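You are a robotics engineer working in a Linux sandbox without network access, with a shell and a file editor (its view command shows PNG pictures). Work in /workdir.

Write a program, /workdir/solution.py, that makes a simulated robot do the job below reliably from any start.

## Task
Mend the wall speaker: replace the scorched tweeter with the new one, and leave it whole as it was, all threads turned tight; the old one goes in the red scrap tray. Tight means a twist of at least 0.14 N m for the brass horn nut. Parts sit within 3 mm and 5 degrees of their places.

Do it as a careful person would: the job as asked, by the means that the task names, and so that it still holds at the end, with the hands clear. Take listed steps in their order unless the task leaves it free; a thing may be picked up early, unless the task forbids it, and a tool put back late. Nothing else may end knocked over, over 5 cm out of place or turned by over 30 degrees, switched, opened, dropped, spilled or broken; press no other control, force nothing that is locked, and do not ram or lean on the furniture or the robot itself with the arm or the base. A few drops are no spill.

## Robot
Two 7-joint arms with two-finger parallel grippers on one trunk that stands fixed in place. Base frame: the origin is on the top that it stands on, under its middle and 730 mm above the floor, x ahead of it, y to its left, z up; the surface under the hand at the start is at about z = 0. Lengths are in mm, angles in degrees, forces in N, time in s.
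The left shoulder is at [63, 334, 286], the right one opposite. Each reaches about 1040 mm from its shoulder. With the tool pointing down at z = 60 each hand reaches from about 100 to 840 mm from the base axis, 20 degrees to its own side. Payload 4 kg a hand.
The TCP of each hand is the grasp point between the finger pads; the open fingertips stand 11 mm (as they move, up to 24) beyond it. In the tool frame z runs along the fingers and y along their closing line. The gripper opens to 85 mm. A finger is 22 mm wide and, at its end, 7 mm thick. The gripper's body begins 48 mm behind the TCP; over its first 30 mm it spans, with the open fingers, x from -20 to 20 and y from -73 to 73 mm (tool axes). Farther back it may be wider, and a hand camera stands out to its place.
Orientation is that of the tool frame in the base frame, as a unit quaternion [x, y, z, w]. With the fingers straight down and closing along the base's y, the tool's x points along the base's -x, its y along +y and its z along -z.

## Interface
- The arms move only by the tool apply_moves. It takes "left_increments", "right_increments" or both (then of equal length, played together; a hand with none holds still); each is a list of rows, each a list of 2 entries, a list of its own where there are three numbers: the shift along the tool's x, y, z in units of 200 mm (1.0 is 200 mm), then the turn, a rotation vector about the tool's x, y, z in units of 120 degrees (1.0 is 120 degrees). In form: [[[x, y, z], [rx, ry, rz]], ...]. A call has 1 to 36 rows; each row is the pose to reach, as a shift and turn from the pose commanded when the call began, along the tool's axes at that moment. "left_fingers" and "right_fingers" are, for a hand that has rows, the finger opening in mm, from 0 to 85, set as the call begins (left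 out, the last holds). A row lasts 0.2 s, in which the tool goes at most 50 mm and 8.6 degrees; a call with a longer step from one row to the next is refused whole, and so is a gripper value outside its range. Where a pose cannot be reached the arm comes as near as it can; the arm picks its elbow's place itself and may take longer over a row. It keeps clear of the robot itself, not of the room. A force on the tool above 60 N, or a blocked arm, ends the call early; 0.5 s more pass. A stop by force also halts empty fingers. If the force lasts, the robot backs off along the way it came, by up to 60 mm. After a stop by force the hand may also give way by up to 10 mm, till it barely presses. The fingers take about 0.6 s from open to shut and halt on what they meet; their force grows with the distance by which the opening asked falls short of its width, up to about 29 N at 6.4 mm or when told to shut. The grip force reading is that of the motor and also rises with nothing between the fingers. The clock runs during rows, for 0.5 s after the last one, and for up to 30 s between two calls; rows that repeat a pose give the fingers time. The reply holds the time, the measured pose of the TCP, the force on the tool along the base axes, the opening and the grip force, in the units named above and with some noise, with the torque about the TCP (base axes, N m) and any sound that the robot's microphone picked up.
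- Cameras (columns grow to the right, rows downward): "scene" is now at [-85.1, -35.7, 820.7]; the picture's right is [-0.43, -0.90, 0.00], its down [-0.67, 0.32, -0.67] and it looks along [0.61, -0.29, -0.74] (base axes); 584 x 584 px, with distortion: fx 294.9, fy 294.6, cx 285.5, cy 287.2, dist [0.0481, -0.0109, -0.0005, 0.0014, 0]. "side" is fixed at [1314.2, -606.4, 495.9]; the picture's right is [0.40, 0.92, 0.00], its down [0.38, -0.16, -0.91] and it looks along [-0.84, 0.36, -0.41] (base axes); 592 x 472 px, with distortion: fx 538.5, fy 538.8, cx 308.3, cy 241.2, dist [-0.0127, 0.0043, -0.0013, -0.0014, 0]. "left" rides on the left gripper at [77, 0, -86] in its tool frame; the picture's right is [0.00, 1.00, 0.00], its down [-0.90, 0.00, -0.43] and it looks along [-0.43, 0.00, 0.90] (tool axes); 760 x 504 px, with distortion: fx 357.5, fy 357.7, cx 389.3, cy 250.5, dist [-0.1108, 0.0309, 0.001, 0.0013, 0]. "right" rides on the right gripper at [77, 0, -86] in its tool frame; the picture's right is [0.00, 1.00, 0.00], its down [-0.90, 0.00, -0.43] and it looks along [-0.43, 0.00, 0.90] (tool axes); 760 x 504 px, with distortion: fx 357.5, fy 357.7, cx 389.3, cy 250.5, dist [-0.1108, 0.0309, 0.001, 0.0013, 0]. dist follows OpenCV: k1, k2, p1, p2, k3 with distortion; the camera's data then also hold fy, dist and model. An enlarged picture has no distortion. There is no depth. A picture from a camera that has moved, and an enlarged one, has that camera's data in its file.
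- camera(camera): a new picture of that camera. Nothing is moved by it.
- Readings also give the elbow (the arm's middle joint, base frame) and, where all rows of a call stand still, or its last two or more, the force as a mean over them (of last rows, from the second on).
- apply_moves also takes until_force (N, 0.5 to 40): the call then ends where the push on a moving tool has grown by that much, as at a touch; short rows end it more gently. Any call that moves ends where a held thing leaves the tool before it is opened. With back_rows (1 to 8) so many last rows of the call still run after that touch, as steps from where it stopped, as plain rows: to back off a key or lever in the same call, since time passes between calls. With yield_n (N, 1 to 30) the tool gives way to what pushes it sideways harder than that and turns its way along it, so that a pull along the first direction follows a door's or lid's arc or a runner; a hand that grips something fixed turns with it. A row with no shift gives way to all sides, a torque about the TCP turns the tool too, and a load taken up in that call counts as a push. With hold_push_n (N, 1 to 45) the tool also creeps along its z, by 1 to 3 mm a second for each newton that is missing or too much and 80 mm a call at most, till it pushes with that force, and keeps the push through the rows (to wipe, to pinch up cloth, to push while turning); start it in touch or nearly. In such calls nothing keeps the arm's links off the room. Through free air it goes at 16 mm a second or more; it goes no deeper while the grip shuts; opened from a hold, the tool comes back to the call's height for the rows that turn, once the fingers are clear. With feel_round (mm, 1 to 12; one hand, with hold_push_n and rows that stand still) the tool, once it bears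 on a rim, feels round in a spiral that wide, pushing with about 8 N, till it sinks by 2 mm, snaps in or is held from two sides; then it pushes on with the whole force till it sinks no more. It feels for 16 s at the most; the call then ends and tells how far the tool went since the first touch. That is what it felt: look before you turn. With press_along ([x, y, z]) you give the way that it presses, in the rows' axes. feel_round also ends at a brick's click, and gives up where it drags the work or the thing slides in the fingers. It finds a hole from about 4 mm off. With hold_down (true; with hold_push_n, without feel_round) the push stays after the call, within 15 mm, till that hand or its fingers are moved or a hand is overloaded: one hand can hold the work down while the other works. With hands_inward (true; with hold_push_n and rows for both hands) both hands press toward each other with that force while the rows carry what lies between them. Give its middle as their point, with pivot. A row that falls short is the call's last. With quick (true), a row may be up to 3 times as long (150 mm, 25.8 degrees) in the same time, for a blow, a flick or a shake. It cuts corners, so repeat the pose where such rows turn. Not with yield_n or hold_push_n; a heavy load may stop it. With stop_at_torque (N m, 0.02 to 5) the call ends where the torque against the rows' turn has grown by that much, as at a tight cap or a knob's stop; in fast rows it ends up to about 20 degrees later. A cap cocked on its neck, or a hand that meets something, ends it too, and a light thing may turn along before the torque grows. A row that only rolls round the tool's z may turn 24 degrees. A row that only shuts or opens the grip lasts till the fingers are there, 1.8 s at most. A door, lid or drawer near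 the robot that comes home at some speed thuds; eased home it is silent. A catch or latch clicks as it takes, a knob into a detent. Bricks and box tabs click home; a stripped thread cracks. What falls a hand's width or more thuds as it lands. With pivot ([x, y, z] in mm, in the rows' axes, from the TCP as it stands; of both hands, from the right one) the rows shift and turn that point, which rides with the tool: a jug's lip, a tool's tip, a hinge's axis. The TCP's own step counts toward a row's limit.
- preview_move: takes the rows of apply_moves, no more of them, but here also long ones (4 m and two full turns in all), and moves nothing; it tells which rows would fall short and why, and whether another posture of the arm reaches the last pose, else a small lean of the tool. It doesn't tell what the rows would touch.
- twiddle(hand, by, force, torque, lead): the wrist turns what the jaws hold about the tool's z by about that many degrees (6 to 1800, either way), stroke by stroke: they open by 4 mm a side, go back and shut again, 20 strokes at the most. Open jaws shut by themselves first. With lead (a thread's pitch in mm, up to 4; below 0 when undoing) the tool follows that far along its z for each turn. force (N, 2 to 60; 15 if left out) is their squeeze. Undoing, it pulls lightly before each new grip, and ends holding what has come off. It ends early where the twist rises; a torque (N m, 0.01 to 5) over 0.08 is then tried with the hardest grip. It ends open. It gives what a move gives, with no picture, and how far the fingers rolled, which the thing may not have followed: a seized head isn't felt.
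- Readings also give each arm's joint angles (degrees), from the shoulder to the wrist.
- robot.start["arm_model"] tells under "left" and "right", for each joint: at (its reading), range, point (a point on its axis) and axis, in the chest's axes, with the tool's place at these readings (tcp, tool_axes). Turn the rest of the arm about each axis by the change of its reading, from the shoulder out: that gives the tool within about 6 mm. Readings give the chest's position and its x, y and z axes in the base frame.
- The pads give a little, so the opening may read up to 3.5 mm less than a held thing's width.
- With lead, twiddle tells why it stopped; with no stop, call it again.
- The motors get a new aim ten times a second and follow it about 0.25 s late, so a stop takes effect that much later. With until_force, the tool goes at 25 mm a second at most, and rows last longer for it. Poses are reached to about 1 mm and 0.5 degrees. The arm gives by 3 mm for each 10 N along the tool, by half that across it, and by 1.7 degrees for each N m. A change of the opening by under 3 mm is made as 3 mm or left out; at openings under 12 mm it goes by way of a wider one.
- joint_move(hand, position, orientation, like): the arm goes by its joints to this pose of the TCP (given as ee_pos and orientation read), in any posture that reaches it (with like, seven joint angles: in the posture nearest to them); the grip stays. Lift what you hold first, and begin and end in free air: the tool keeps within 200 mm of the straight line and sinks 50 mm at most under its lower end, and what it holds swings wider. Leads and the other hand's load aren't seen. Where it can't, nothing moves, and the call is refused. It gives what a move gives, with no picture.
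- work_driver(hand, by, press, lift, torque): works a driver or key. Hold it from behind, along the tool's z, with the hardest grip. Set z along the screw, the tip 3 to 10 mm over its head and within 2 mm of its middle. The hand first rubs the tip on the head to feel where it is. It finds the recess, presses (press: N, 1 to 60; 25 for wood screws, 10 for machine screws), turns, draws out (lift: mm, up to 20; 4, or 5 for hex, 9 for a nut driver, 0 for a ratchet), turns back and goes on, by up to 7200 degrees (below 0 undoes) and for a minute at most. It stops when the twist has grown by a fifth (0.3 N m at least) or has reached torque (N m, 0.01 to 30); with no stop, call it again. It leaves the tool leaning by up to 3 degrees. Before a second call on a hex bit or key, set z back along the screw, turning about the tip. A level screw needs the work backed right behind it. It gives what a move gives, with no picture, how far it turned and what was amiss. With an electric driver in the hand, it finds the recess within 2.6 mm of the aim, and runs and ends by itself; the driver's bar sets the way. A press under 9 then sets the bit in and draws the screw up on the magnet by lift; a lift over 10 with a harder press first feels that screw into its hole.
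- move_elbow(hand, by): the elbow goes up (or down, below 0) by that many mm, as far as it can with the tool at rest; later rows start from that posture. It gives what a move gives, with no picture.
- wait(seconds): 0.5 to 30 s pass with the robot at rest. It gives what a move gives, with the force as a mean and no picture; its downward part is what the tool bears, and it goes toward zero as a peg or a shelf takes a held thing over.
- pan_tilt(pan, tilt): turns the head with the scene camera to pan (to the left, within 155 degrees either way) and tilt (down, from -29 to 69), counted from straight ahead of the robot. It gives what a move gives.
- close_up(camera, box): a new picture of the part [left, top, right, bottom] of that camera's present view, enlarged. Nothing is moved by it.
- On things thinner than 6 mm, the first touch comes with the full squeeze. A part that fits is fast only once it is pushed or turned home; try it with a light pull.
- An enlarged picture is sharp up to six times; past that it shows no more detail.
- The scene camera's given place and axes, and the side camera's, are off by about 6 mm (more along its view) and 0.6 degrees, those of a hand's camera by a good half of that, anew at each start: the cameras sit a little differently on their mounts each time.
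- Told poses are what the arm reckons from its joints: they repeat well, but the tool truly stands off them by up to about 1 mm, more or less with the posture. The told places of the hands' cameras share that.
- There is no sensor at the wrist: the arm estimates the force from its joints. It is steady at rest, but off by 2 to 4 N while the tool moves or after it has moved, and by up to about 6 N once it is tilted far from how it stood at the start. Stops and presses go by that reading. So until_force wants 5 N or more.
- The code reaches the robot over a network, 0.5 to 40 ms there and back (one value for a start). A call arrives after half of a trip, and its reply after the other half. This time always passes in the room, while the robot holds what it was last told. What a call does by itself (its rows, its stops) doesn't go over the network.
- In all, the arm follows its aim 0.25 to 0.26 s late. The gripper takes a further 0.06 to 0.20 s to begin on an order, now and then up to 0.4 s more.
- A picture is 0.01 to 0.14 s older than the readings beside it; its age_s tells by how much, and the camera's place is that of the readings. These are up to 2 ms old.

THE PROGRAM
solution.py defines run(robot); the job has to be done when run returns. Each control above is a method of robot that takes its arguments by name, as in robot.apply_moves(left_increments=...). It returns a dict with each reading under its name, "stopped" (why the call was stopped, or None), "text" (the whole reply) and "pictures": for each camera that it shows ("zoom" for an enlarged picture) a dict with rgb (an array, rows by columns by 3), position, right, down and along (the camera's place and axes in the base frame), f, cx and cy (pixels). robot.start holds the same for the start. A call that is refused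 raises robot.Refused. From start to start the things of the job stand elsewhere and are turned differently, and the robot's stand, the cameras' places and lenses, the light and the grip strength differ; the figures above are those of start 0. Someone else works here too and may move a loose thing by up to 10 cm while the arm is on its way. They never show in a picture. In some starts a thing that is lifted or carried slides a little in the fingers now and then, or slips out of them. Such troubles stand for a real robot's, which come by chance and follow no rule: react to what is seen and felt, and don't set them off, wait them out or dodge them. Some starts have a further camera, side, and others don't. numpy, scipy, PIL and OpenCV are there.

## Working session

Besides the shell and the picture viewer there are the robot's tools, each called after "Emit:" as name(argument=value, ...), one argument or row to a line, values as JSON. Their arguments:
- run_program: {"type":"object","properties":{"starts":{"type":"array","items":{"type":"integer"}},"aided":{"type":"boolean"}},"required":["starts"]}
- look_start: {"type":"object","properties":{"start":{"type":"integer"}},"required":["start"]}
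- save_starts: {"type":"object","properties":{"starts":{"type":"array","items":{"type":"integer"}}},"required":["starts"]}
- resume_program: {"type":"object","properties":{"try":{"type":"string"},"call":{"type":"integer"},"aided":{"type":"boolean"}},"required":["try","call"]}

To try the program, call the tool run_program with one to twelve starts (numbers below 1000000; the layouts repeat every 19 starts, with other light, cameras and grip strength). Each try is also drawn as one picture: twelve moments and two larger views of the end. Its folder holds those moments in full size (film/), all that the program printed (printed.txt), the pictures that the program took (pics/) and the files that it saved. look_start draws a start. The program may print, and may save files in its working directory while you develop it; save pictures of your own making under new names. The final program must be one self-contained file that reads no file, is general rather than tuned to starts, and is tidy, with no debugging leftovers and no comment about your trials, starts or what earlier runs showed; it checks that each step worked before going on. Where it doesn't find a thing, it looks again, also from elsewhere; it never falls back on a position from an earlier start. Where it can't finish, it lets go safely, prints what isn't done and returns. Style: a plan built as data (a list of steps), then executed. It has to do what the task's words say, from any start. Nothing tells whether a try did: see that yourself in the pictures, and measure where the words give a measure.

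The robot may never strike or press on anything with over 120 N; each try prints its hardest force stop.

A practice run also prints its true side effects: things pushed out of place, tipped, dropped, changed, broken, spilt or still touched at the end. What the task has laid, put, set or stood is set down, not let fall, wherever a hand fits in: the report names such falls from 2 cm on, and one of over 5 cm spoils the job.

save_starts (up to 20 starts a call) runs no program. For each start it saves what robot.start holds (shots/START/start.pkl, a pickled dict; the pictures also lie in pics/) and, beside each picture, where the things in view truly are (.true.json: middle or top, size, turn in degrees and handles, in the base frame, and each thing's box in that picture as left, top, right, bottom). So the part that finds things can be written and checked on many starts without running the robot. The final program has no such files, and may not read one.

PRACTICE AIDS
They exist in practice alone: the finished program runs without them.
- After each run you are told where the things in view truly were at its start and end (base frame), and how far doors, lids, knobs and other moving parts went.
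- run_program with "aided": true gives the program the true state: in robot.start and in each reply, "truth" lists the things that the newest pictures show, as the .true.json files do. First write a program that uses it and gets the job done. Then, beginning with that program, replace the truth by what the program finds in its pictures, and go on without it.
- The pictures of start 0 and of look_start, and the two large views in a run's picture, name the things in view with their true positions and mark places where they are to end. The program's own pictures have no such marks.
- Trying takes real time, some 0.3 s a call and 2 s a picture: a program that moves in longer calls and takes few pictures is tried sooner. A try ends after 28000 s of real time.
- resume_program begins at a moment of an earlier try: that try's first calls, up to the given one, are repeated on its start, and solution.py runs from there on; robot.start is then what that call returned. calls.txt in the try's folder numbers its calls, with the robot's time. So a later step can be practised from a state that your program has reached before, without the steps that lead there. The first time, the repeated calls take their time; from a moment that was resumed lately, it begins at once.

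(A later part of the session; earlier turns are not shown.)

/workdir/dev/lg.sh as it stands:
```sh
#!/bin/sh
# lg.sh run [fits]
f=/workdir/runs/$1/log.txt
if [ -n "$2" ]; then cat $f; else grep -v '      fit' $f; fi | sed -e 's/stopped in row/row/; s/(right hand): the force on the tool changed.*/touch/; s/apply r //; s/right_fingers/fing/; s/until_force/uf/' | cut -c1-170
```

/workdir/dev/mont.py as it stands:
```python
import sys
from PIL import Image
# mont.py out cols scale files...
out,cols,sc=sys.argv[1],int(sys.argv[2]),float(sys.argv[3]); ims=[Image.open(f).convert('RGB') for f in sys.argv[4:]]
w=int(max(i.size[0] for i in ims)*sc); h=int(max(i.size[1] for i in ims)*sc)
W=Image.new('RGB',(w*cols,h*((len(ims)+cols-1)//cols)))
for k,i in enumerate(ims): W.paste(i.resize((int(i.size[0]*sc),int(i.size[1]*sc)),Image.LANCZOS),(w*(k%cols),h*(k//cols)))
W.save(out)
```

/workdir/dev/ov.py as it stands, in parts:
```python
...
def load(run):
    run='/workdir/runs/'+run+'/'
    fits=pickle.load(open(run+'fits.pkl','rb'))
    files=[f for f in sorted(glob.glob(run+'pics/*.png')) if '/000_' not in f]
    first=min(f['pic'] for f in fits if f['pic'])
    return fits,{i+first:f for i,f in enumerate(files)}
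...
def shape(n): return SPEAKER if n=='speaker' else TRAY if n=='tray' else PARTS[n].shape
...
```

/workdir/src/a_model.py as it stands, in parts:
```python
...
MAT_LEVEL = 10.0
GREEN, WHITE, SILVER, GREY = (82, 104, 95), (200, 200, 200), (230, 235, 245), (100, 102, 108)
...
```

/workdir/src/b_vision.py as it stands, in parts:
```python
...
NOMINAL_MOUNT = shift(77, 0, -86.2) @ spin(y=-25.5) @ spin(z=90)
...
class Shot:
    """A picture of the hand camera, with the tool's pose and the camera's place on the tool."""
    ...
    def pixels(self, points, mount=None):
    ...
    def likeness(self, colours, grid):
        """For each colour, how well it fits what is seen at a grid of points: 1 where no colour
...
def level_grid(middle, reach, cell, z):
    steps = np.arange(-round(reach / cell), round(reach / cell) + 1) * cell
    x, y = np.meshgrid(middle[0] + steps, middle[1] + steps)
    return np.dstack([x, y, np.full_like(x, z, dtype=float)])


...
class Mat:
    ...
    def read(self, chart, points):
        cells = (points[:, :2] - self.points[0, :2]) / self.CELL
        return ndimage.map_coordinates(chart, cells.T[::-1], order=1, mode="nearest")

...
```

```bash
cd /workdir && cat src/d_job.py
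```

```text
# ------------------------------------------------------------------------------------------ job

THREAD_PITCH = 1.0
THREAD_LENGTH = 6.5
TWISTS = (0.22, 0.18)
# Room under a carried part, in case it slides in the fingers.
SLACK = 10
# Where to aim beside the measured place when a part does not go in at once.
OFFSETS = [(0, 0), (0, 0)] + [(r * math.cos(a), r * math.sin(a))
                              for r, a0 in ((1.2, 0), (2.2, np.pi / 4))
                              for a in a0 + np.pi / 2 * np.array([1, 3, 0, 2])]


class Job:
    """What is known of the bench, and the steps of the repair."""

    def __init__(self, robot):
        head = robot.start["pictures"]["scene"]
        eye, gaze = np.array(head["position"], float), np.array(head["along"], float)
        self.gaze = eye + gaze * (MAT_LEVEL - eye[2]) / gaze[2]
        hands = ("right", "left") if self.gaze[1] < 0 else ("left", "right")
        self.arm, self.idle_arm = (Arm(robot, hand) for hand in hands)
        self.speaker, self.tray, self.mat = Body(SPEAKER), Body(TRAY), None
        self.parts = {name: Body(part.shape) for name, part in PARTS.items()}
        self.fitted = set(PARTS) - {"new tweeter"}
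        self.held = self.grip = self.grip_as_seen = None

    # What is where

    @property
    def yaw(self):
        """The tool's heading at the speaker: across it, the way that suits the wrist."""
        bearing = self.arm.bearing(self.speaker.pose[:3, 3])
        return bearing + wrapped(heading(self.speaker.pose[:3, 1]) - bearing, 180)

    def seat(self, name):
        return pose(carried(self.speaker.pose, PARTS[name].seat), (0, 0, self.yaw + 90))

    def move_speaker(self, place):
        self.speaker.pose = place
        for name in self.fitted:
            self.parts[name].pose = self.seat(name)

    def bodies(self, *without):
        """All that has a known place, but for these bodies."""
        if self.held:
            self.parts[self.held].pose = self.arm.pose @ self.grip
        return [body for body in (self.speaker, self.tray, *self.parts.values())
                if body.pose is not None and body not in without]

    def gaps(self, points, *without):
        """How far each point stays from everything but these bodies."""
        things = self.bodies(*without) + [self.mat] * bool(self.mat)
        return np.min([points[:, 2] + 100] + [thing.distance(points) for thing in things], axis=0)

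    # Moving about

    def travel(self, goal, opening=None):
        """Go up, across and down to a pose, no higher than hand and load need to stay clear."""
        arm, load = self.arm, self.parts.get(self.held)
        points = hand_shape(max(arm.read("opening"), opening or 0)).points
        if load:
            cargo = carried(self.grip, load.shape.points)
            points = np.vstack([points, cargo, cargo - SLACK * arm.aim[2, :3]])
        askew = norm(turn_of(inv(arm.aim) @ goal)) > 70 or abs(arm.read("joint angles")[2]) > 35
        by_joints = askew and not load
        for level in range(210 if by_joints else 0 if load else 120, 420, 10):
            ends = [shift(z=max(0, level - end[2, 3])) @ end for end in (arm.aim, goal)]
            count = 3 + int(norm((ends[1] - ends[0])[:3, 3]) / 12)
            if all(self.gaps(carried(between(*ends, share), points), load).min() > 10
                   for share in np.linspace(0, 1, count)):
                break
        stride = 20 if load else 35
        if ends[0][2, 3] > arm.aim[2, 3]:
            arm.move(ends[0], stride)
        if by_joints:
            arm.swing(ends[1])
        elif ends[1][2, 3] > goal[2, 3]:
            arm.move(ends[1], stride)
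        arm.go(goal, stride=stride, rest=2, opening=opening)

    def look_down_on(self, point, back):
        """A picture of a place from this far, with the tool as upright as the reach allows."""
        bearing = self.arm.bearing(point)
        yaw = bearing if self.speaker.pose is None else self.yaw
        views = [aimed(point, yaw, 0, back)] + [aimed(point, bearing, t, back) for t in range(5, 61, 5)]
        view = next(filter(self.arm.reaches, views), None)
        if view is not None:
            self.travel(view, 85)
        return self.arm.look()

    def overviews(self):
        """Pictures of the bench from one place after another."""
        for x, y, back in ((-40, 0, 330), (-270, 0, 300), (200, 0, 330), (-130, 0, 250), (100, 0, 250)):
            yield self.look_down_on(carried(self.speaker.pose, (x, y, 0)), back)

    # Seeing things

    def see_speaker(self, shot):
        """Measure the speaker anew; tells how far it was from where it was thought to be."""
        before = self.speaker.pose
        others = self.bodies(self.speaker)
        found = fit([shot], self.speaker, others, ON_MAT)
        if not sure(found, SPEAKER) or found.support < 0.75:
            found = self.find_speaker(shot)
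            if not found:
                raise Trouble("the speaker is not in sight")
            found = fit([shot], Body(SPEAKER, shift(z=MAT_LEVEL - found.pose[2, 3]) @ found.pose),
                        [], ON_MAT)
        self.move_speaker(found.pose)
        return norm((found.pose - before)[:3, 3])

    def find_speaker(self, shot):
        best = None
        for guess in candidates(shot, SPEAKER, MAT_LEVEL, []):
            stack = [Body(PARTS[name].shape, guess @ shift(*PARTS[name].seat)) for name in self.fitted]
            found = fit([shot], Body(SPEAKER, guess), stack, (30, 30, 15, 0, 0, 15))
            if sure(found, SPEAKER) and found.support > (best.support if best else 0.8):
                best = found
        return best

    def see_standing(self, body, shots, level=MAT_LEVEL):
        """Look for a body standing at this level, first where it last was, then anywhere in the
        pictures. Tells how far it has moved; if it is not seen, its place is forgotten."""
        before, body.pose = body.pose, None
        others = self.bodies()
        for shot in shots:
            for guesses in (lambda: [] if before is None else [shift(z=level - before[2, 3]) @ before],
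                            lambda: candidates(shot, body.shape, level, others)):
                fits = [fit([shot], Body(body.shape, guess), others, ON_MAT) for guess in guesses()]
                fits = [found for found in fits if sure(found, body.shape)]
                if fits:
                    body.pose = max(fits, key=lambda found: found.seen * found.support).pose
                    return np.inf if before is None else norm((body.pose - before)[:3, 3])
        return np.inf

    def search(self, body, name):
        self.see_standing(body, self.overviews())
        if body.pose is None:
            raise Trouble(f"the {name} is not to be seen")

    def fit_in_fingers(self, shot, grip):
        """The held part's pose in the tool frame; it may have slid and swung between the pads."""
        body = self.parts[self.held]
        others = self.bodies(body) + self.mat.clutter
        pivot = shift(z=body.shape.face)
        best = None
        for tilt, slide in product((0, 12, -12, 30, -30), (0, 7, 14)):
            guess = shift(z=-slide) @ shot.tool @ grip @ pivot @ spin(x=tilt) @ inv(pivot)
            found = fit([shot], Body(body.shape, guess), others, IN_FINGERS, (14, 9, 5, 3, 2, 2))
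            if best is None or found.support > best.support:
                best = found
            if best.support > 0.78:
                break
        if not sure(best, body.shape):
            raise Trouble(f"the {self.held} is not seen clearly in the fingers")
        return inv(shot.tool) @ best.pose

    def check_grip(self):
        """See whether the held part has slid in the fingers, and allow for it."""
        shape = self.parts[self.held].shape
        shot = self.arm.look(carried(self.arm.pose @ self.grip, shape.points))
        seen = self.fit_in_fingers(shot, self.grip_as_seen)
        then, now = (shot.pixels(carried(shot.tool @ grip, shape.points))
                     for grip in (self.grip_as_seen, seen))
        if np.median(norm(now - then, axis=1)) > 1.2 * shot.zoom:
            self.grip, self.grip_as_seen = self.grip @ inv(self.grip_as_seen) @ seen, seen

    # Taking and putting

    def best_grasp(self, name):
        """The yaw, tilt and opening with which the hand best gets at a part."""
        body = self.parts[name]
        shape = body.shape
        if name in self.fitted:
            return self.yaw, 0, shape.width + 15
        if shape.period:
            yaws = [heading(body.pose[:3, 1]) + turn for turn in (0, 180)]
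        else:
            yaws = [self.yaw + turn for turn in range(0, 360, 15)]
        options = sorted((0.2 * tilt + 0.03 * abs(wrapped(yaw - self.yaw)) + 0.2 * (24 - spare),
                          yaw, tilt, shape.width + spare)
                         for tilt in range(0, 61, 5) for yaw in yaws for spare in (24, 12))
        best, most = None, -np.inf
        for cost, yaw, tilt, opening in options:
            if 14 - cost < most:
                break
            poses = [self.grasp(body, yaw, tilt, back) for back in (0, 25, 50, 110)]
            if all(map(self.arm.reaches, poses)):
                hand = hand_shape(opening).points
                room = self.gaps(np.vstack([carried(tool, hand) for tool in poses]), body).min()
                if min(room, 14) - cost > most and room > 0:
                    best, most = (yaw, tilt, opening), min(room, 14) - cost
        if best is None:
            raise Trouble(f"the hand cannot get at the {name}")
        return best

    @staticmethod
    def grasp(body, yaw, tilt, back=0):
        waist = body.shape.face - 6
        if body.shape.period:
            yaw += wrapped(heading(body.pose[:3, 1]) - yaw, 180)
        return aimed(carried(body.pose, (0, 0, waist)), yaw, tilt,
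                     body.shape.grip - waist - tilt / 7 + back)

    def approach(self, name):
        """Bring the open fingers round a part, looking on the way. False if it has moved."""
        arm, body = self.arm, self.parts[name]

        def moved():
            if name in self.fitted:
                return self.see_speaker(arm.look())
            return self.see_standing(body, [arm.look()])

        if body.pose is None:
            self.search(body, name)
        yaw, tilt, opening = self.best_grasp(name)
        self.travel(self.grasp(body, yaw, tilt, 100), opening)
        if moved() > 12:
            return False
        arm.go(self.grasp(body, yaw, tilt, 32), rest=2)
        if moved() > 3:
            return False
        arm.centre(self.grasp(body, yaw, tilt, 30))
        if arm.feel_to(self.grasp(body, yaw, tilt), 6) or moved() > 2:
            arm.go(arm.aim @ shift(z=-40), stride=10)
            return False
        return True

    def close_on(self, name):
        """Shut the fingers on a part that still rests, and note how it sits in them."""
        arm, body = self.arm, self.parts[name]
        arm.fingers(0)
        if abs(arm.read("opening") - body.shape.width + 1) > 4:
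            raise Trouble(f"the fingers have missed the {name}")
        arm.load = arm.read("opening")
        if not body.shape.period:
            body.pose = pose(body.pose[:3, 3], (0, 0, heading(arm.pose[:3, 0]) + 90))
        self.held, self.grip = name, inv(arm.pose) @ body.pose
        self.fitted.discard(name)
        self.note_grip()

    def note_grip(self):
        """Measure the grip while the height of the held part is known."""
        body = self.parts[self.held]
        others = self.bodies(body) + self.mat.clutter
        shot = self.arm.look(body.points)
        found = fit([shot], body, others, (3, 3, 0, 0, 0, 1), (8, 5, 3, 2, 2))
        if sure(found, body.shape):
            self.grip = inv(shot.tool) @ found.pose
        self.grip_as_seen = self.grip
        self.grip_as_seen = self.fit_in_fingers(shot, self.grip)

    def take(self, name):
        if self.held == name:
            return
        if not any(self.approach(name) for _ in range(5)):
            raise Trouble(f"the hand does not get round the {name}")
        from_seat = name in self.fitted
        if from_seat and PARTS[name].shape is NUT:
            self.unscrew(name)
        self.close_on(name)
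        lift = shift(z=PARTS[name].entry + 8 if from_seat else 12) @ self.arm.aim
        if self.arm.feel_to(lift, 8):
            raise Trouble(f"the {name} does not come away")

    def unscrew(self, name):
        arm, body = self.arm, self.parts[name]
        for _ in range(6):
            if "come off" in (arm.twiddle(-720, -THREAD_PITCH) or ""):
                body.pose = shift(*arm.pose[:3, 3]) @ shift(z=-NUT.grip)
                return
        raise Trouble(f"the {name} does not come off")

    def free_spot(self, name):
        """Where to stand the held part: a big one far out and a small one close by, well inside
        the mat, with room for the hand now and later, and out of its way to the other parts."""
        body = self.parts[name]
        shape = body.shape
        hand, column = hand_shape(shape.width + 14).points, shape.column()
        hands = [Body(hand_shape(other.shape.width + 14), self.grasp(other, self.yaw, 0))
                 for other in self.parts.values() if other is not body and other.pose is not None]
        places = level_grid(self.speaker.pose[:3, 3], 400, 7, MAT_LEVEL).reshape(-1, 3)
        places = places[self.mat.inside(places) > 40]
        places = places[self.gaps(places, body) > shape.width / 2 + 10]
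        places = places[np.argsort(norm(places - body.pose[:3, 3], axis=1))]
        places, enough = (places[::-1], 8) if shape.radius > 50 else (places, 14)
        best, most = None, 2
        for place in places:
            spot = pose(place, (0, 0, self.yaw + 90))
            space, later = carried(spot, column), self.grasp(Body(shape, spot), self.yaw, 0)
            room = min(self.mat.inside(space).min(), enough)
            for gaps in (lambda: self.gaps(space, body), lambda: self.gaps(carried(later, hand), body),
                         lambda: np.array([other.distance(carried(spot, shape.points)) for other in hands])):
                room = room if room <= most else min(room, gaps().min())
            if room <= most or not self.arm.reaches(shift(z=100) @ later):
                continue
            for turn in (0,) if shape.period else (0, -30, -60, -90):
                now = spot @ spin(z=turn) @ inv(self.grip)
                fits = min(room, self.gaps(carried(now, hand), body).min())
                if fits > most and self.arm.reaches(now):
                    best, most = spot @ spin(z=turn), fits
            if most == enough:
                break
        if best is None:
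            raise Trouble(f"there is no room for the {name}")
        return best

    def release(self):
        """Open the fingers and draw the hand back."""
        arm, body = self.arm, self.parts[self.held]
        body.pose = arm.pose @ self.grip
        self.held = None
        arm.fingers(body.shape.width + 14)
        arm.go(arm.aim @ shift(z=-30), stride=8)
        arm.go(arm.aim @ shift(z=-45), rest=2)

    def put(self, spot):
        """Stand the held part at a pose, and look whether it does."""
        arm, name = self.arm, self.held
        body = self.parts[name]
        self.travel(shift(z=SLACK + 12) @ spot @ inv(self.grip))
        self.check_grip()
        arm.go(shift(z=SLACK + 5) @ spot @ inv(self.grip), stride=10)
        touched = arm.feel_to(shift(z=-12) @ spot @ inv(self.grip))
        if touched and (arm.pose @ self.grip)[2, 3] > spot[2, 3] + 4:
            self.check_grip()
        if not touched or (arm.pose @ self.grip)[2, 3] > spot[2, 3] + 6:
            raise Trouble(f"the {name} did not come to stand")
        self.release()
        body.pose = spot
        self.see_standing(body, [arm.look()], spot[2, 3])
        if body.pose is None:
            raise Trouble(f"the {name} is not where it was put")

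    def insert(self, name, depth_left):
        """Lower the held part into its seat, till it is at most this far above it."""
        arm, entry = self.arm, PARTS[name].entry

        def tool(height, offset):
            return self.seat(name) @ shift(*offset, height) @ inv(self.grip)

        def gap():
            return (arm.pose @ self.grip - self.seat(name))[2, 3]

        self.travel(tool(entry + SLACK + 12, (0, 0)))
        for offset in OFFSETS:
            self.see_speaker(arm.look())
            self.check_grip()
            if self.lean() > 12:
                raise Trouble(f"the {name} has turned in the fingers")
            arm.centre(tool(entry + 5, offset))
            arm.feel_to(tool(-4, offset))
            if gap() > depth_left + 3:
                self.check_grip()
            if gap() < depth_left + 3:
                return
            arm.go(shift(z=entry + 8 - gap()) @ arm.aim, stride=5, rest=2)
        raise Trouble(f"the {name} does not go in")

    def lean(self):
        """How far the held part is from upright when the tool is."""
        return angle_between(self.grip[:3, 2], np.array([0, 0, -1.0]))

    def check_seated(self, name):
        body = self.parts[name]
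        self.fitted.add(name)
        shot = self.arm.look()
        self.see_speaker(shot)
        found = fit([shot], body, self.bodies(body), (3, 0.3, 10, 10, 10, 5))
        error = inv(body.pose) @ found.pose
        if not sure(found, body.shape) or norm(error[:3, 3]) > 3 or norm(turn_of(error)) > 5:
            raise Trouble(f"the {name} does not sit right")

    # The steps

    def clear_the_way(self):
        """Raise the working hand, gently at first, and put the idle one off to its own side."""
        arm, idle = self.arm, self.idle_arm
        arm.move(shift(z=45) @ arm.aim, stride=4, yield_n=3)
        arm.move(shift(z=max(0, 410 - arm.pose[2, 3])) @ arm.pose)
        aside = idle.shoulder * (1, 0.7, 1) + (370, 0, 80)
        idle.move(frame(aside, idle.aim[:3, :3]), until_force=15)

    def survey(self):
        """Find the speaker, learn from it how the camera sits, and chart what stands about."""
        arm = self.arm
        for x, y in ((0, 0), (0, 200), (0, -200), (-200, 0), (200, 0)):
            first = self.look_down_on(self.gaze + (x, y, 0), 380)
            found = self.find_speaker(first)
            if found:
                break
        else:
            raise Trouble("the speaker is not to be seen")
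        self.move_speaker(shift(z=MAT_LEVEL - found.pose[2, 3]) @ found.pose)
        corners = carried(found.pose, [(x, y, 60) for x in (-183, -55, 47) for y in (-72, 72)])
        columns, rows = first.pixels(corners).round().astype(int).T
        white = np.median(first.rgb[rows.clip(0, len(first.rgb) - 1), columns.clip(0, 759)], axis=0)
        arm.balance = arm.balance * white.mean() / white

        shots = []
        for x, back, turn in ((-20, 280, 0), (20, 200, 65), (-50, 200, -90), (0, 200, -180), (-20, 200, 0)):
            sense = math.copysign(1, wrapped(self.yaw - arm.bearing(found.pose[:3, 3])))
            self.travel(aimed(carried(self.speaker.pose, (x, 0, 0)), self.yaw + sense * turn, 0, back))
            shots.append(arm.look())
        found = fit(shots, self.speaker, self.bodies(self.speaker), ON_MAT, (20, 14, 8, 5, 3, 2, 2),
                    mount_freedom=(10, 10, 10, 2, 2, 2))
        if found.support < 0.85:
            raise Trouble("the views of the speaker do not agree")
        arm.mount = first.mount = found.mount
        self.move_speaker(found.pose)

        for body, name in ((self.tray, "scrap tray"), (self.parts["new tweeter"], "new tweeter")):
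            self.see_standing(body, [*shots, first])
            if body.pose is None:
                self.search(body, name)
        self.mat = Mat([*shots, first], found.pose[:3, 3], self.bodies())

    def bring_near(self, name):
        """Stand a part where the upright hand can take it, unless it is there already."""
        if self.held or self.parts[name].pose is None or self.best_grasp(name)[1]:
            self.lay_aside(name)

    def lay_aside(self, name):
        self.take(name)
        self.put(self.free_spot(name))

    def scrap(self, name):
        self.take(name)

        def spot():
            return pose(carried(self.tray.pose, (0, 0, TRAY_FLOOR)), (0, 0, self.yaw + 90))

        for _ in range(4):
            self.travel(shift(z=60) @ spot() @ inv(self.grip))
            if self.see_standing(self.tray, [self.arm.look()]) < 4:
                return self.put(spot())
            if self.tray.pose is None:
                raise Trouble("the scrap tray is not where it was")
        raise Trouble("the scrap tray does not stand still")

    def take_upright(self, name):
        self.take(name)
        if self.lean() > 8:
            self.lay_aside(name)
            self.take(name)

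    def fit_part(self, name):
        self.take_upright(name)
        self.insert(name, 0)
        self.release()
        self.check_seated(name)

    def screw_on(self, name):
        arm = self.arm
        self.take_upright(name)
        self.insert(name, THREAD_LENGTH)
        self.held, arm.load = None, 0
        self.fitted.add(name)
        for twist in (TWISTS[0],) * 4 + (TWISTS[1],):
            if "torque asked for" in (arm.twiddle(720, THREAD_PITCH, torque=twist) or ""):
                break
        else:
            raise Trouble(f"the {name} does not get tight")
        arm.go(arm.aim @ shift(z=-30), stride=8)
        self.travel(self.grasp(Body(NUT, self.seat(name)), self.yaw, 0, 45))
        self.check_seated(name)

    def withdraw(self):
        self.travel(aimed(self.speaker.pose[:3, 3], self.yaw, 0, 280), 85)

    def recover(self):
        """Get into a state from which a step can begin again: fingers empty, hand up."""
        arm = self.arm
        arm.load = 0
        if self.held and arm.read("opening") < 8:
            self.parts[self.held].pose, self.held = None, None
        arm.move(shift(z=60) @ arm.aim, stride=10)
        arm.look()


PLAN = [
    (Job.clear_the_way,),
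    (Job.survey,),
    (Job.bring_near, "new tweeter"),
    (Job.lay_aside, "guard"),
    (Job.lay_aside, "first nut"),
    (Job.lay_aside, "second nut"),
    (Job.lay_aside, "horn plate"),
    (Job.lay_aside, "spacer ring"),
    (Job.scrap, "old tweeter"),
    (Job.fit_part, "new tweeter"),
    (Job.fit_part, "spacer ring"),
    (Job.fit_part, "horn plate"),
    (Job.screw_on, "first nut"),
    (Job.screw_on, "second nut"),
    (Job.fit_part, "guard"),
    (Job.withdraw,),
]
ATTEMPTS = 4


def describe(step):
    return " ".join([step[0].__name__.replace("_", " "), *step[1:]])


def carry_out(job, step, robot):
    """Try a step till it has worked; tells whether it has."""
    for _ in range(ATTEMPTS):
        try:
            step[0](job, *step[1:])
            return True
        except (Trouble, robot.Refused) as trouble:
            print(f"{describe(step)}: {trouble}")
            job.recover()
    return False


def run(robot):
    job = Job(robot)
    for index, step in enumerate(PLAN):
        if not carry_out(job, step, robot):
            print("Not done:", "; ".join(map(describe, PLAN[index:])))
            return
    print("The speaker is mended.")
```

View /workdir/start0/pics/000_scene.png

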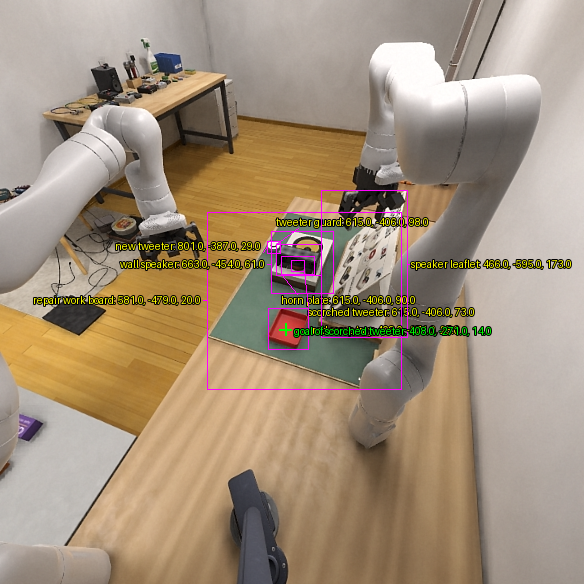

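```bash
cd /workdir && ls runs | tail -20; ls shots | head -50; ls dev; nproc; cat dev/ov.py; ls runs/019_start9 runs/019_start9/pics | head -60
```

```text
013_start29
013_start8
014_start0
015_start0
016_start0
017_start0
017_start2
018_start0
019_start1
019_start10
019_start11
019_start12
019_start13
019_start3
019_start4
019_start5
019_start6
019_start7
019_start8
019_start9
0
1
10
11
12
13
14
15
16
17
18
2
3
4
5
6
7
8
9
build.sh
cal.py
cal2.py
cl.py
debug.py
geo.py
hand.py
lg.sh
lib0.py
mont.py
ov.py
park.py
scan.py
t1.py
t2.py
t3.py
v0.py
vt.py
vt2.py
2
# ov.py run pic[,pic..] : overlay the fits of these pictures
import sys,pickle,json,glob
exec(''.join(open('/workdir/src/'+f).read() for f in ('a_model.py','b_vision.py')))
from PIL import Image
def load(run):
    run='/workdir/runs/'+run+'/'
    fits=pickle.load(open(run+'fits.pkl','rb'))
    files=[f for f in sorted(glob.glob(run+'pics/*.png')) if '/000_' not in f]
    first=min(f['pic'] for f in fits if f['pic'])
    return fits,{i+first:f for i,f in enumerate(files)}
def pic(f):
    d=json.load(open(f[:-3]+'json')); d['rgb']=np.array(Image.open(f).convert('RGB')); return d
def shape(n): return SPEAKER if n=='speaker' else TRAY if n=='tray' else PARTS[n].shape
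def draw(shot,name,P,im,col,others=()):
    s=shape(name); q=carried(P,s.edges[:,:3]); d=cast(shot.eye,q,[*others,Body(s,P),shot.hand])[0]; ok=d>norm(q-shot.eye,axis=1)-1.5
    for x in shot.pixels(q[ok]): cv2.circle(im,tuple(int(v*16) for v in x),12,col,-1,cv2.LINE_AA,4)
if __name__=='__main__':
    fits,files=load(sys.argv[1]); ims=[]
    for n in map(int,sys.argv[2].split(',')):
        im=np.ascontiguousarray((255*(pic(files[n])['rgb'][:,:,::-1]/255.)**.75).astype(np.uint8))
        fs=[f for f in fits if f['pic']==n]
        for name in {f['name'] for f in fs}:
            if len(sys.argv)>3: break
            f=max((f for f in fs if f['name']==name),key=lambda f:f['support'])
            draw(Shot(pic(files[n]),f['mount'],f['balance'],f['opening']),name,f['pose'],im,(0,255,0) if f['support']>.55 else (0,0,255))
        cv2.putText(im,str(n),(5,20),0,.7,(0,255,255),2); ims.append(im)
    if len(ims)>1 and len(ims)%2: ims.append(ims[0]*0)
    out=ims[0] if len(ims)==1 else np.vstack([np.hstack(ims[i:i+2]) for i in range(0,len(ims),2)])
    cv2.imwrite('/workdir/pics/ov.png',out)
runs/019_start9:
calls.txt
film
film.png
fits.pkl
log.txt
pics
printed.txt
solution.py

runs/019_start9/pics:
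000_left.json
000_left.png
000_right.json
000_right.png
000_scene.json
000_scene.png
000_side.json
000_side.png
008_right.json
008_right.png
011_right.json
011_right.png
015_right.json
015_right.png
018_right.json
018_right.png
021_right.json
021_right.png
023_right.json
023_right.png
026_right.json
026_right.png
029_right.json
029_right.png
033_right.json
033_right.png
036_right.json
036_right.png
039_right.json
039_right.png
041_right.json
041_right.png
```

```bash
cd /workdir && sh dev/lg.sh 019_start9 f | head -70; python dev/mont.py pics/m.png 3 0.6 runs/019_start9/pics/000_scene.png runs/019_start9/pics/0{08,11,15,18,21}_right.png; cat runs/019_start9/pics/000_scene.json
```

```text
=== step 0 call 0
> clear_the_way
  c1 t3 [398.1 -485.6 408.5 y179.5 t-0.2 -0.1] o85.2 F [0.8, -1.5, -0.5] q3 37 q7 -149 {'yield_n': 3}  
  c2 t4 [398.2 -485.4 409.7 y179.7 t-0.2 -0.1] o85.2 F [0.1, -1.2, -0.7] q3 37 q7 -149   
  c3 t16 apply l [430.5 231.4 365.8 y-179.9 t0.0 -0.1] o85.2 F [0.9, -1.4, 0.6] q3 -64 q7 147 {'uf': 15}  
=== step 1 call 3
> survey
  c4 t25 joint r [293.3 -418.5 390.3 y-21.0 t-0.2 -0.1] o85.2 F [-0.2, 0.4, -0.3] q3 1 q7 0   
  c5 t26 [293.4 -418.5 390.2 y-21.0 t-0.2 -0.1] o85.2 F [-0.3, 0.4, -0.4] q3 1 q7 0 {'fing': 85.0}  
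  c6 PIC 1 zoom 1.0
      fit speaker p1 [-153.6 -802.2 10.0 y-84.0 t0.0 0.0] d [0. 0. 0.] [0. 0. 0.] sup 0.00 0 free 111001
      fit speaker p1 [-138.2 -291.3 35.2 y-91.3 t0.0 0.0] d [ 1.11 11.43 25.25] [ 0.    0.   -1.26] sup 0.05 9 free 111001
      fit speaker p1 [-190.1 -147.6 -26.3 y83.6 t0.0 0.0] d [ 22.64  40.51 -36.34] [ 0.    0.   -6.39] sup 0.08 13 free 111001
      fit speaker p1 [-49.6 -762.2 10.0 y6.0 t0.0 0.0] d [0. 0. 0.] [ 0.  0. -0.] sup 0.00 0 free 111001
      fit speaker p1 [338.6 -496.3 16.9 y-115.8 t0.0 0.0] d [1.81 1.04 6.85] [ 0.    0.   -1.84] sup 0.07 14 free 111001
      fit speaker p1 [-185.6 -778.2 10.0 y-174.0 t0.0 0.0] d [0. 0. 0.] [ 0.  0. -0.] sup 0.00 0 free 111001
  c7 t31 [294.0 -218.4 390.7 y25.4 t-0.1 -0.0] o85.2 F [0.3, -2.1, 0.6] q3 -20 q7 4 {'fing': 85.0}  
  c8 PIC 2 zoom 1.0
      fit speaker p2 [469.2 -558.7 10.9 y-44.9 t0.0 0.0] d [  1.41 -11.8    0.91] [ 0.    0.   -2.91] sup 0.14 23 free 111001
      fit speaker p2 [294.9 -713.9 47.6 y-56.4 t0.0 0.0] d [-35.65  25.86  37.58] [  0.     0.   -14.37] sup 0.21 33 free 111001
      fit speaker p2 [-149.3 -726.2 -2.8 y-66.2 t0.0 0.0] d [ -2.82   2.57 -12.8 ] [ 0.    0.   23.84] sup 0.04 6 free 111001
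      fit speaker p2 [-155.8 -622.3 7.9 y178.9 t0.0 0.0] d [-24.08 -78.68  -2.09] [ 0.    0.   -1.14] sup 0.00 0 free 111001
      fit speaker p2 [-108.7 -579.6 7.0 y107.0 t0.0 0.0] d [ 13.37 -43.21  -3.01] [ 0.    0.   16.99] sup 0.00 0 free 111001
      fit speaker p2 [326.4 -767.8 -56.9 y3.9 t0.0 0.0] d [-13.67 -66.84 -66.94] [0.   0.   3.86] sup 0.28 58 free 111001
  c9 t37 joint r [293.6 -619.2 389.4 y-50.8 t-0.1 -0.2] o85.2 F [0.7, 0.5, -0.1] q3 0 q7 0   
  c10 t38 [293.9 -618.8 389.4 y-50.8 t-0.0 -0.1] o85.2 F [0.7, 0.5, 0.0] q3 0 q7 0 {'fing': 85.0}  
  c11 PIC 3 zoom 1.0
      fit speaker p3 [594.8 -432.7 42.0 y135.2 t0.0 0.0] d [-6.58 19.11 32.04] [ 0.    0.   -2.83] sup 0.40 37 free 111001
      fit speaker p3 [348.6 -672.1 9.9 y-135.1 t0.0 0.0] d [-0.13  2.76 -0.14] [0.   0.   2.88] sup 0.06 14 free 111001
      fit speaker p3 [591.3 -469.1 7.2 y-135.0 t0.0 0.0] d [-18.12   0.69  -2.79] [ 0.    0.   -2.98] sup 0.32 28 free 111001
      fit speaker p3 [-173.3 -778.1 10.0 y-90.0 t0.0 0.0] d [0. 0. 0.] [ 0.  0. -0.] sup 0.00 0 free 111001
      fit speaker p3 [-173.3 -642.1 10.0 y90.0 t0.0 0.0] d [0. 0. 0.] [ 0.  0. -0.] sup 0.00 0 free 111001
      fit speaker p3 [664.7 -477.7 -28.1 y-68.5 t0.0 0.0] d [ -9.67  28.39 -38.08] [ 0.    0.   -2.48] sup 0.08 14 free 111001
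  c12 t44 [93.9 -418.0 389.7 y-69.3 t0.0 0.0] o85.2 F [1.2, -2.1, -0.8] q3 3 q7 -7 {'fing': 85.0}  
  c13 PIC 4 zoom 1.0
      fit speaker p4 [-274.0 -424.3 12.0 y-43.5 t0.0 0.0] d [ -9.71 120.79   2.05] [ 0.    0.   46.54] sup 0.07 14 free 111001
      fit speaker p4 [-242.3 26.4 20.1 y7.8 t0.0 0.0] d [-19.5    0.4   10.08] [0.   0.   7.78] sup 0.04 4 free 111001
      fit speaker p4 [-251.0 -637.8 10.5 y-136.0 t0.0 0.0] d [44.76  1.75  0.52] [ 0.    0.   20.02] sup 0.00 0 free 111001
      fit speaker p4 [-494.6 -364.1 10.6 y-145.0 t0.0 0.0] d [54.89  1.18  0.59] [ 0.    0.   16.96] sup 0.00 0 free 111001
      fit speaker p4 [-448.0 -399.2 10.8 y-131.8 t0.0 0.0] d [12.99 -0.74  0.85] [0.   0.   0.19] sup 0.03 3 free 111001
      fit speaker p4 [-394.8 -298.0 10.0 y90.0 t0.0 0.0] d [0. 0. 0.] [ 0.  0. -0.] sup 0.00 0 free 111001
  c14 t50 [494.0 -418.4 389.8 y-11.7 t-0.0 -0.1] o85.2 F [0.6, 1.2, 0.5] q3 -32 q7 -9 {'fing': 85.0}  
  c15 PIC 5 zoom 1.0
      fit speaker p5 [342.2 75.0 11.6 y176.7 t0.0 0.0] d [7.28 6.98 1.61] [ 0.    0.   -3.31] sup 0.11 18 free 111001
      fit speaker p5 [360.4 83.6 34.5 y158.8 t0.0 0.0] d [-46.89  -1.59  24.48] [  0.     0.   -21.23] sup 0.15 22 free 111001
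      fit speaker p5 [375.5 152.5 11.4 y135.7 t0.0 0.0] d [-12.73 -37.94   1.37] [  0.    0.  -14.3] sup 0.15 17 free 111001
      fit speaker p5 [391.5 179.7 4.0 y135.3 t0.0 0.0] d [ 11.87 -13.33  -5.95] [0.  0.  3.3] sup 0.11 11 free 111001
      fit speaker p5 [160.9 -853.4 9.1 y13.9 t0.0 0.0] d [ 16.58 -15.23  -0.9 ] [0.   0.   1.94] sup 0.00 0 free 111001
      fit speaker p5 [163.8 -379.7 98.1 y-90.7 t0.0 0.0] d [ 41.72 110.28  88.06] [ 0.    0.   -0.69] sup 0.06 16 free 111001
!  survey Trouble('the speaker is not to be seen')
> recover
  c16 t55 [493.6 -418.5 449.6 y-11.7 t-0.0 -0.1] o85.2 F [-0.7, -0.4, 0.1] q3 -31 q7 -9   
  c17 PIC 6 zoom 1.0
=== step 1 call 17
> survey
  c18 t58 [293.1 -418.5 390.0 y-20.6 t0.1 0.1] o85.2 F [0.7, -1.0, 0.4] q3 -21 q7 6 {'fing': 85.0}  
  c19 PIC 7 zoom 1.0
      fit speaker p7 [-154.6 -809.3 10.0 y-84.0 t0.0 0.0] d [0. 0. 0.] [0. 0. 0.] sup 0.00 0 free 111001
      fit speaker p7 [-50.6 -769.3 10.0 y6.0 t0.0 0.0] d [0. 0. 0.] [ 0.  0. -0.] sup 0.00 0 free 111001
      fit speaker p7 [-157.6 -274.0 11.6 y-87.3 t0.0 0.0] d [ 0.7  -6.97  1.56] [0.   0.   2.66] sup 0.01 2 free 111001
      fit speaker p7 [-55.5 -234.1 84.9 y93.7 t0.0 0.0] d [-44.75 -95.14  74.86] [0.   0.   3.71] sup 0.11 26 free 111001
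      fit speaker p7 [-144.4 -409.1 47.3 y174.0 t0.0 0.0] d [-45.74 -26.33  37.27] [0.   0.   5.95] sup 0.15 31 free 111001
      fit speaker p7 [-181.8 -420.3 11.7 y22.8 t0.0 0.0] d [-7.74 -0.66  1.71] [0.   0.   4.85] sup 0.00 0 free 111001
  c20 t63 [293.1 -218.4 390.4 y25.4 t-0.2 -0.1] o85.2 F [-0.4, -1.4, -0.3] q3 -46 q7 13 {'fing': 85.0}  
  c21 PIC 8 zoom 1.0
      fit speaker p8 [460.3 -541.5 34.8 y-45.0 t0.0 0.0] d [-16.14  -3.89  24.81] [ 0.    0.   -2.96] sup 0.13 22 free 111001
      fit speaker p8 [134.6 -556.8 175.2 y-59.0 t0.0 0.0] d [-172.64  287.73  165.2 ] [ 0.    0.   30.97] sup 0.19 9 free 111001
      fit speaker p8 [-181.1 -701.4 10.0 y-180.0 t0.0 0.0] d [-0.  0.  0.] [0. 0. 0.] sup 0.00 0 free 111001
      fit speaker p8 [-92.6 -586.4 7.1 y120.1 t0.0 0.0] d [  6.97 -60.53  -2.89] [ 0.    0.   30.07] sup 0.01 1 free 111001
      fit speaker p8 [316.3 -726.8 16.8 y-36.8 t0.0 0.0] d [-9.79 15.89  6.77] [ 0.    0.   -0.77] sup 0.20 34 free 111001
{"position": [-105.2, -50.6, 809.5], "right": [-0.6783, -0.7348, 0.0], "down": [-0.608, 0.5612, -0.5615], "along": [0.4126, -0.3809, -0.8275], "f": 259.0, "cx": 285.5, "cy": 287.2, "fy": 258.7, "dist": [0.0481, -0.0109, -0.0005, 0.0014, 0], "model": "radial", "age_s": 0.025}
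```

View /workdir/pics/m.png

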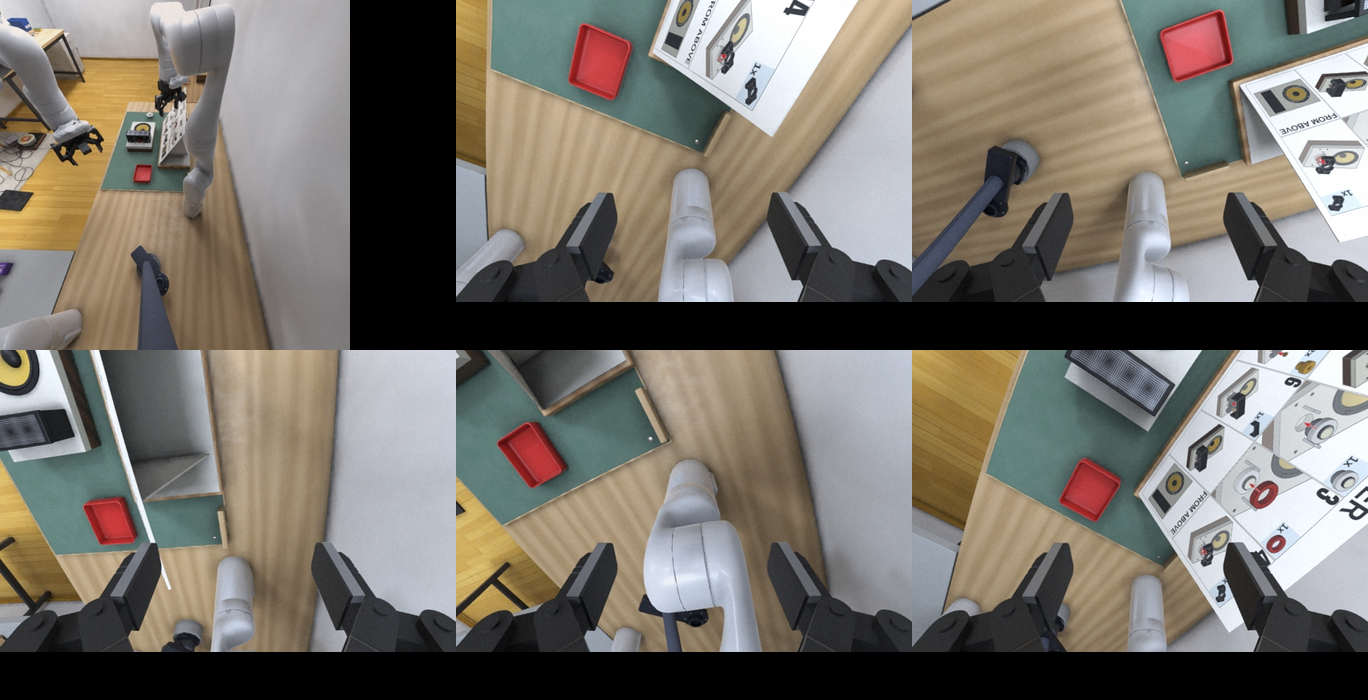

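```bash
cd /workdir && cat > dev/tmat.py <<'X'
import pickle
exec(''.join(open('/workdir/src/'+f).read() for f in ('a_model.py','b_vision.py')))
def green_area(shots, grid):
    green = np.any([shot.likeness([GREEN], grid)[0] > 0.9 for shot in shots], axis=0)
    patches, _ = ndimage.label(ndimage.binary_opening(green, iterations=2))
    sizes = np.bincount(patches.ravel())[1:]
    return patches,sizes
ims=[]
for s in range(19):
    st=pickle.load(open(f'shots/{s}/start.pkl','rb'))
    shot=Shot(st['pictures']['scene'],NOMINAL_MOUNT,np.ones(3),85)
    grid=level_grid((300,0),900,8,MAT_LEVEL)
    p,sizes=green_area([shot],grid)
    o=np.argsort(-sizes)[:3]
    print(s,[(int(sizes[i]*64/100),grid[p==i+1].mean(0)[:2].round()) for i in o])
    where=shot.pixels(grid.reshape(-1,3)).reshape(*grid.shape[:2],2).astype(np.float32)
    im=cv2.remap(shot.rgb,where,None,cv2.INTER_LINEAR).astype(np.uint8); im[p>0]=(0,255,0); ims.append(im[::-1,:,::-1])
ims.append(ims[0]*0)
cv2.imwrite('pics/m.png',np.vstack([np.hstack(ims[i:i+5]) for i in range(0,20,5)]))
X
python dev/tmat.py
```

```text
0 [(1596, array([ 579., -396.]))]
1 [(916, array([ 670., -346.])), (192, array([ 276., -344.]))]
2 [(1436, array([ 584., -359.])), (35, array([ 614., -549.]))]
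3 [(1640, array([ 589., -391.]))]
4 [(1607, array([ 581., -368.]))]
5 [(1015, array([ 470., -272.])), (345, array([ 899., -551.]))]
6 [(1537, array([ 593., -372.]))]
7 [(1561, array([ 585., -386.]))]
8 [(1559, array([ 565., -370.]))]
9 [(1545, array([ 567., -384.]))]
10 [(1831, array([ 598., -391.]))]
11 [(1635, array([ 629., -418.]))]
12 [(1639, array([ 606., -378.])), (18, array([ 797., -772.]))]
13 [(1647, array([ 593., -382.]))]
14 [(1737, array([ 590., -391.]))]
15 [(1772, array([ 597., -388.]))]
16 [(1527, array([ 598., -375.]))]
17 [(1726, array([ 623., -438.]))]
18 [(1517, array([ 594., -366.]))]
```

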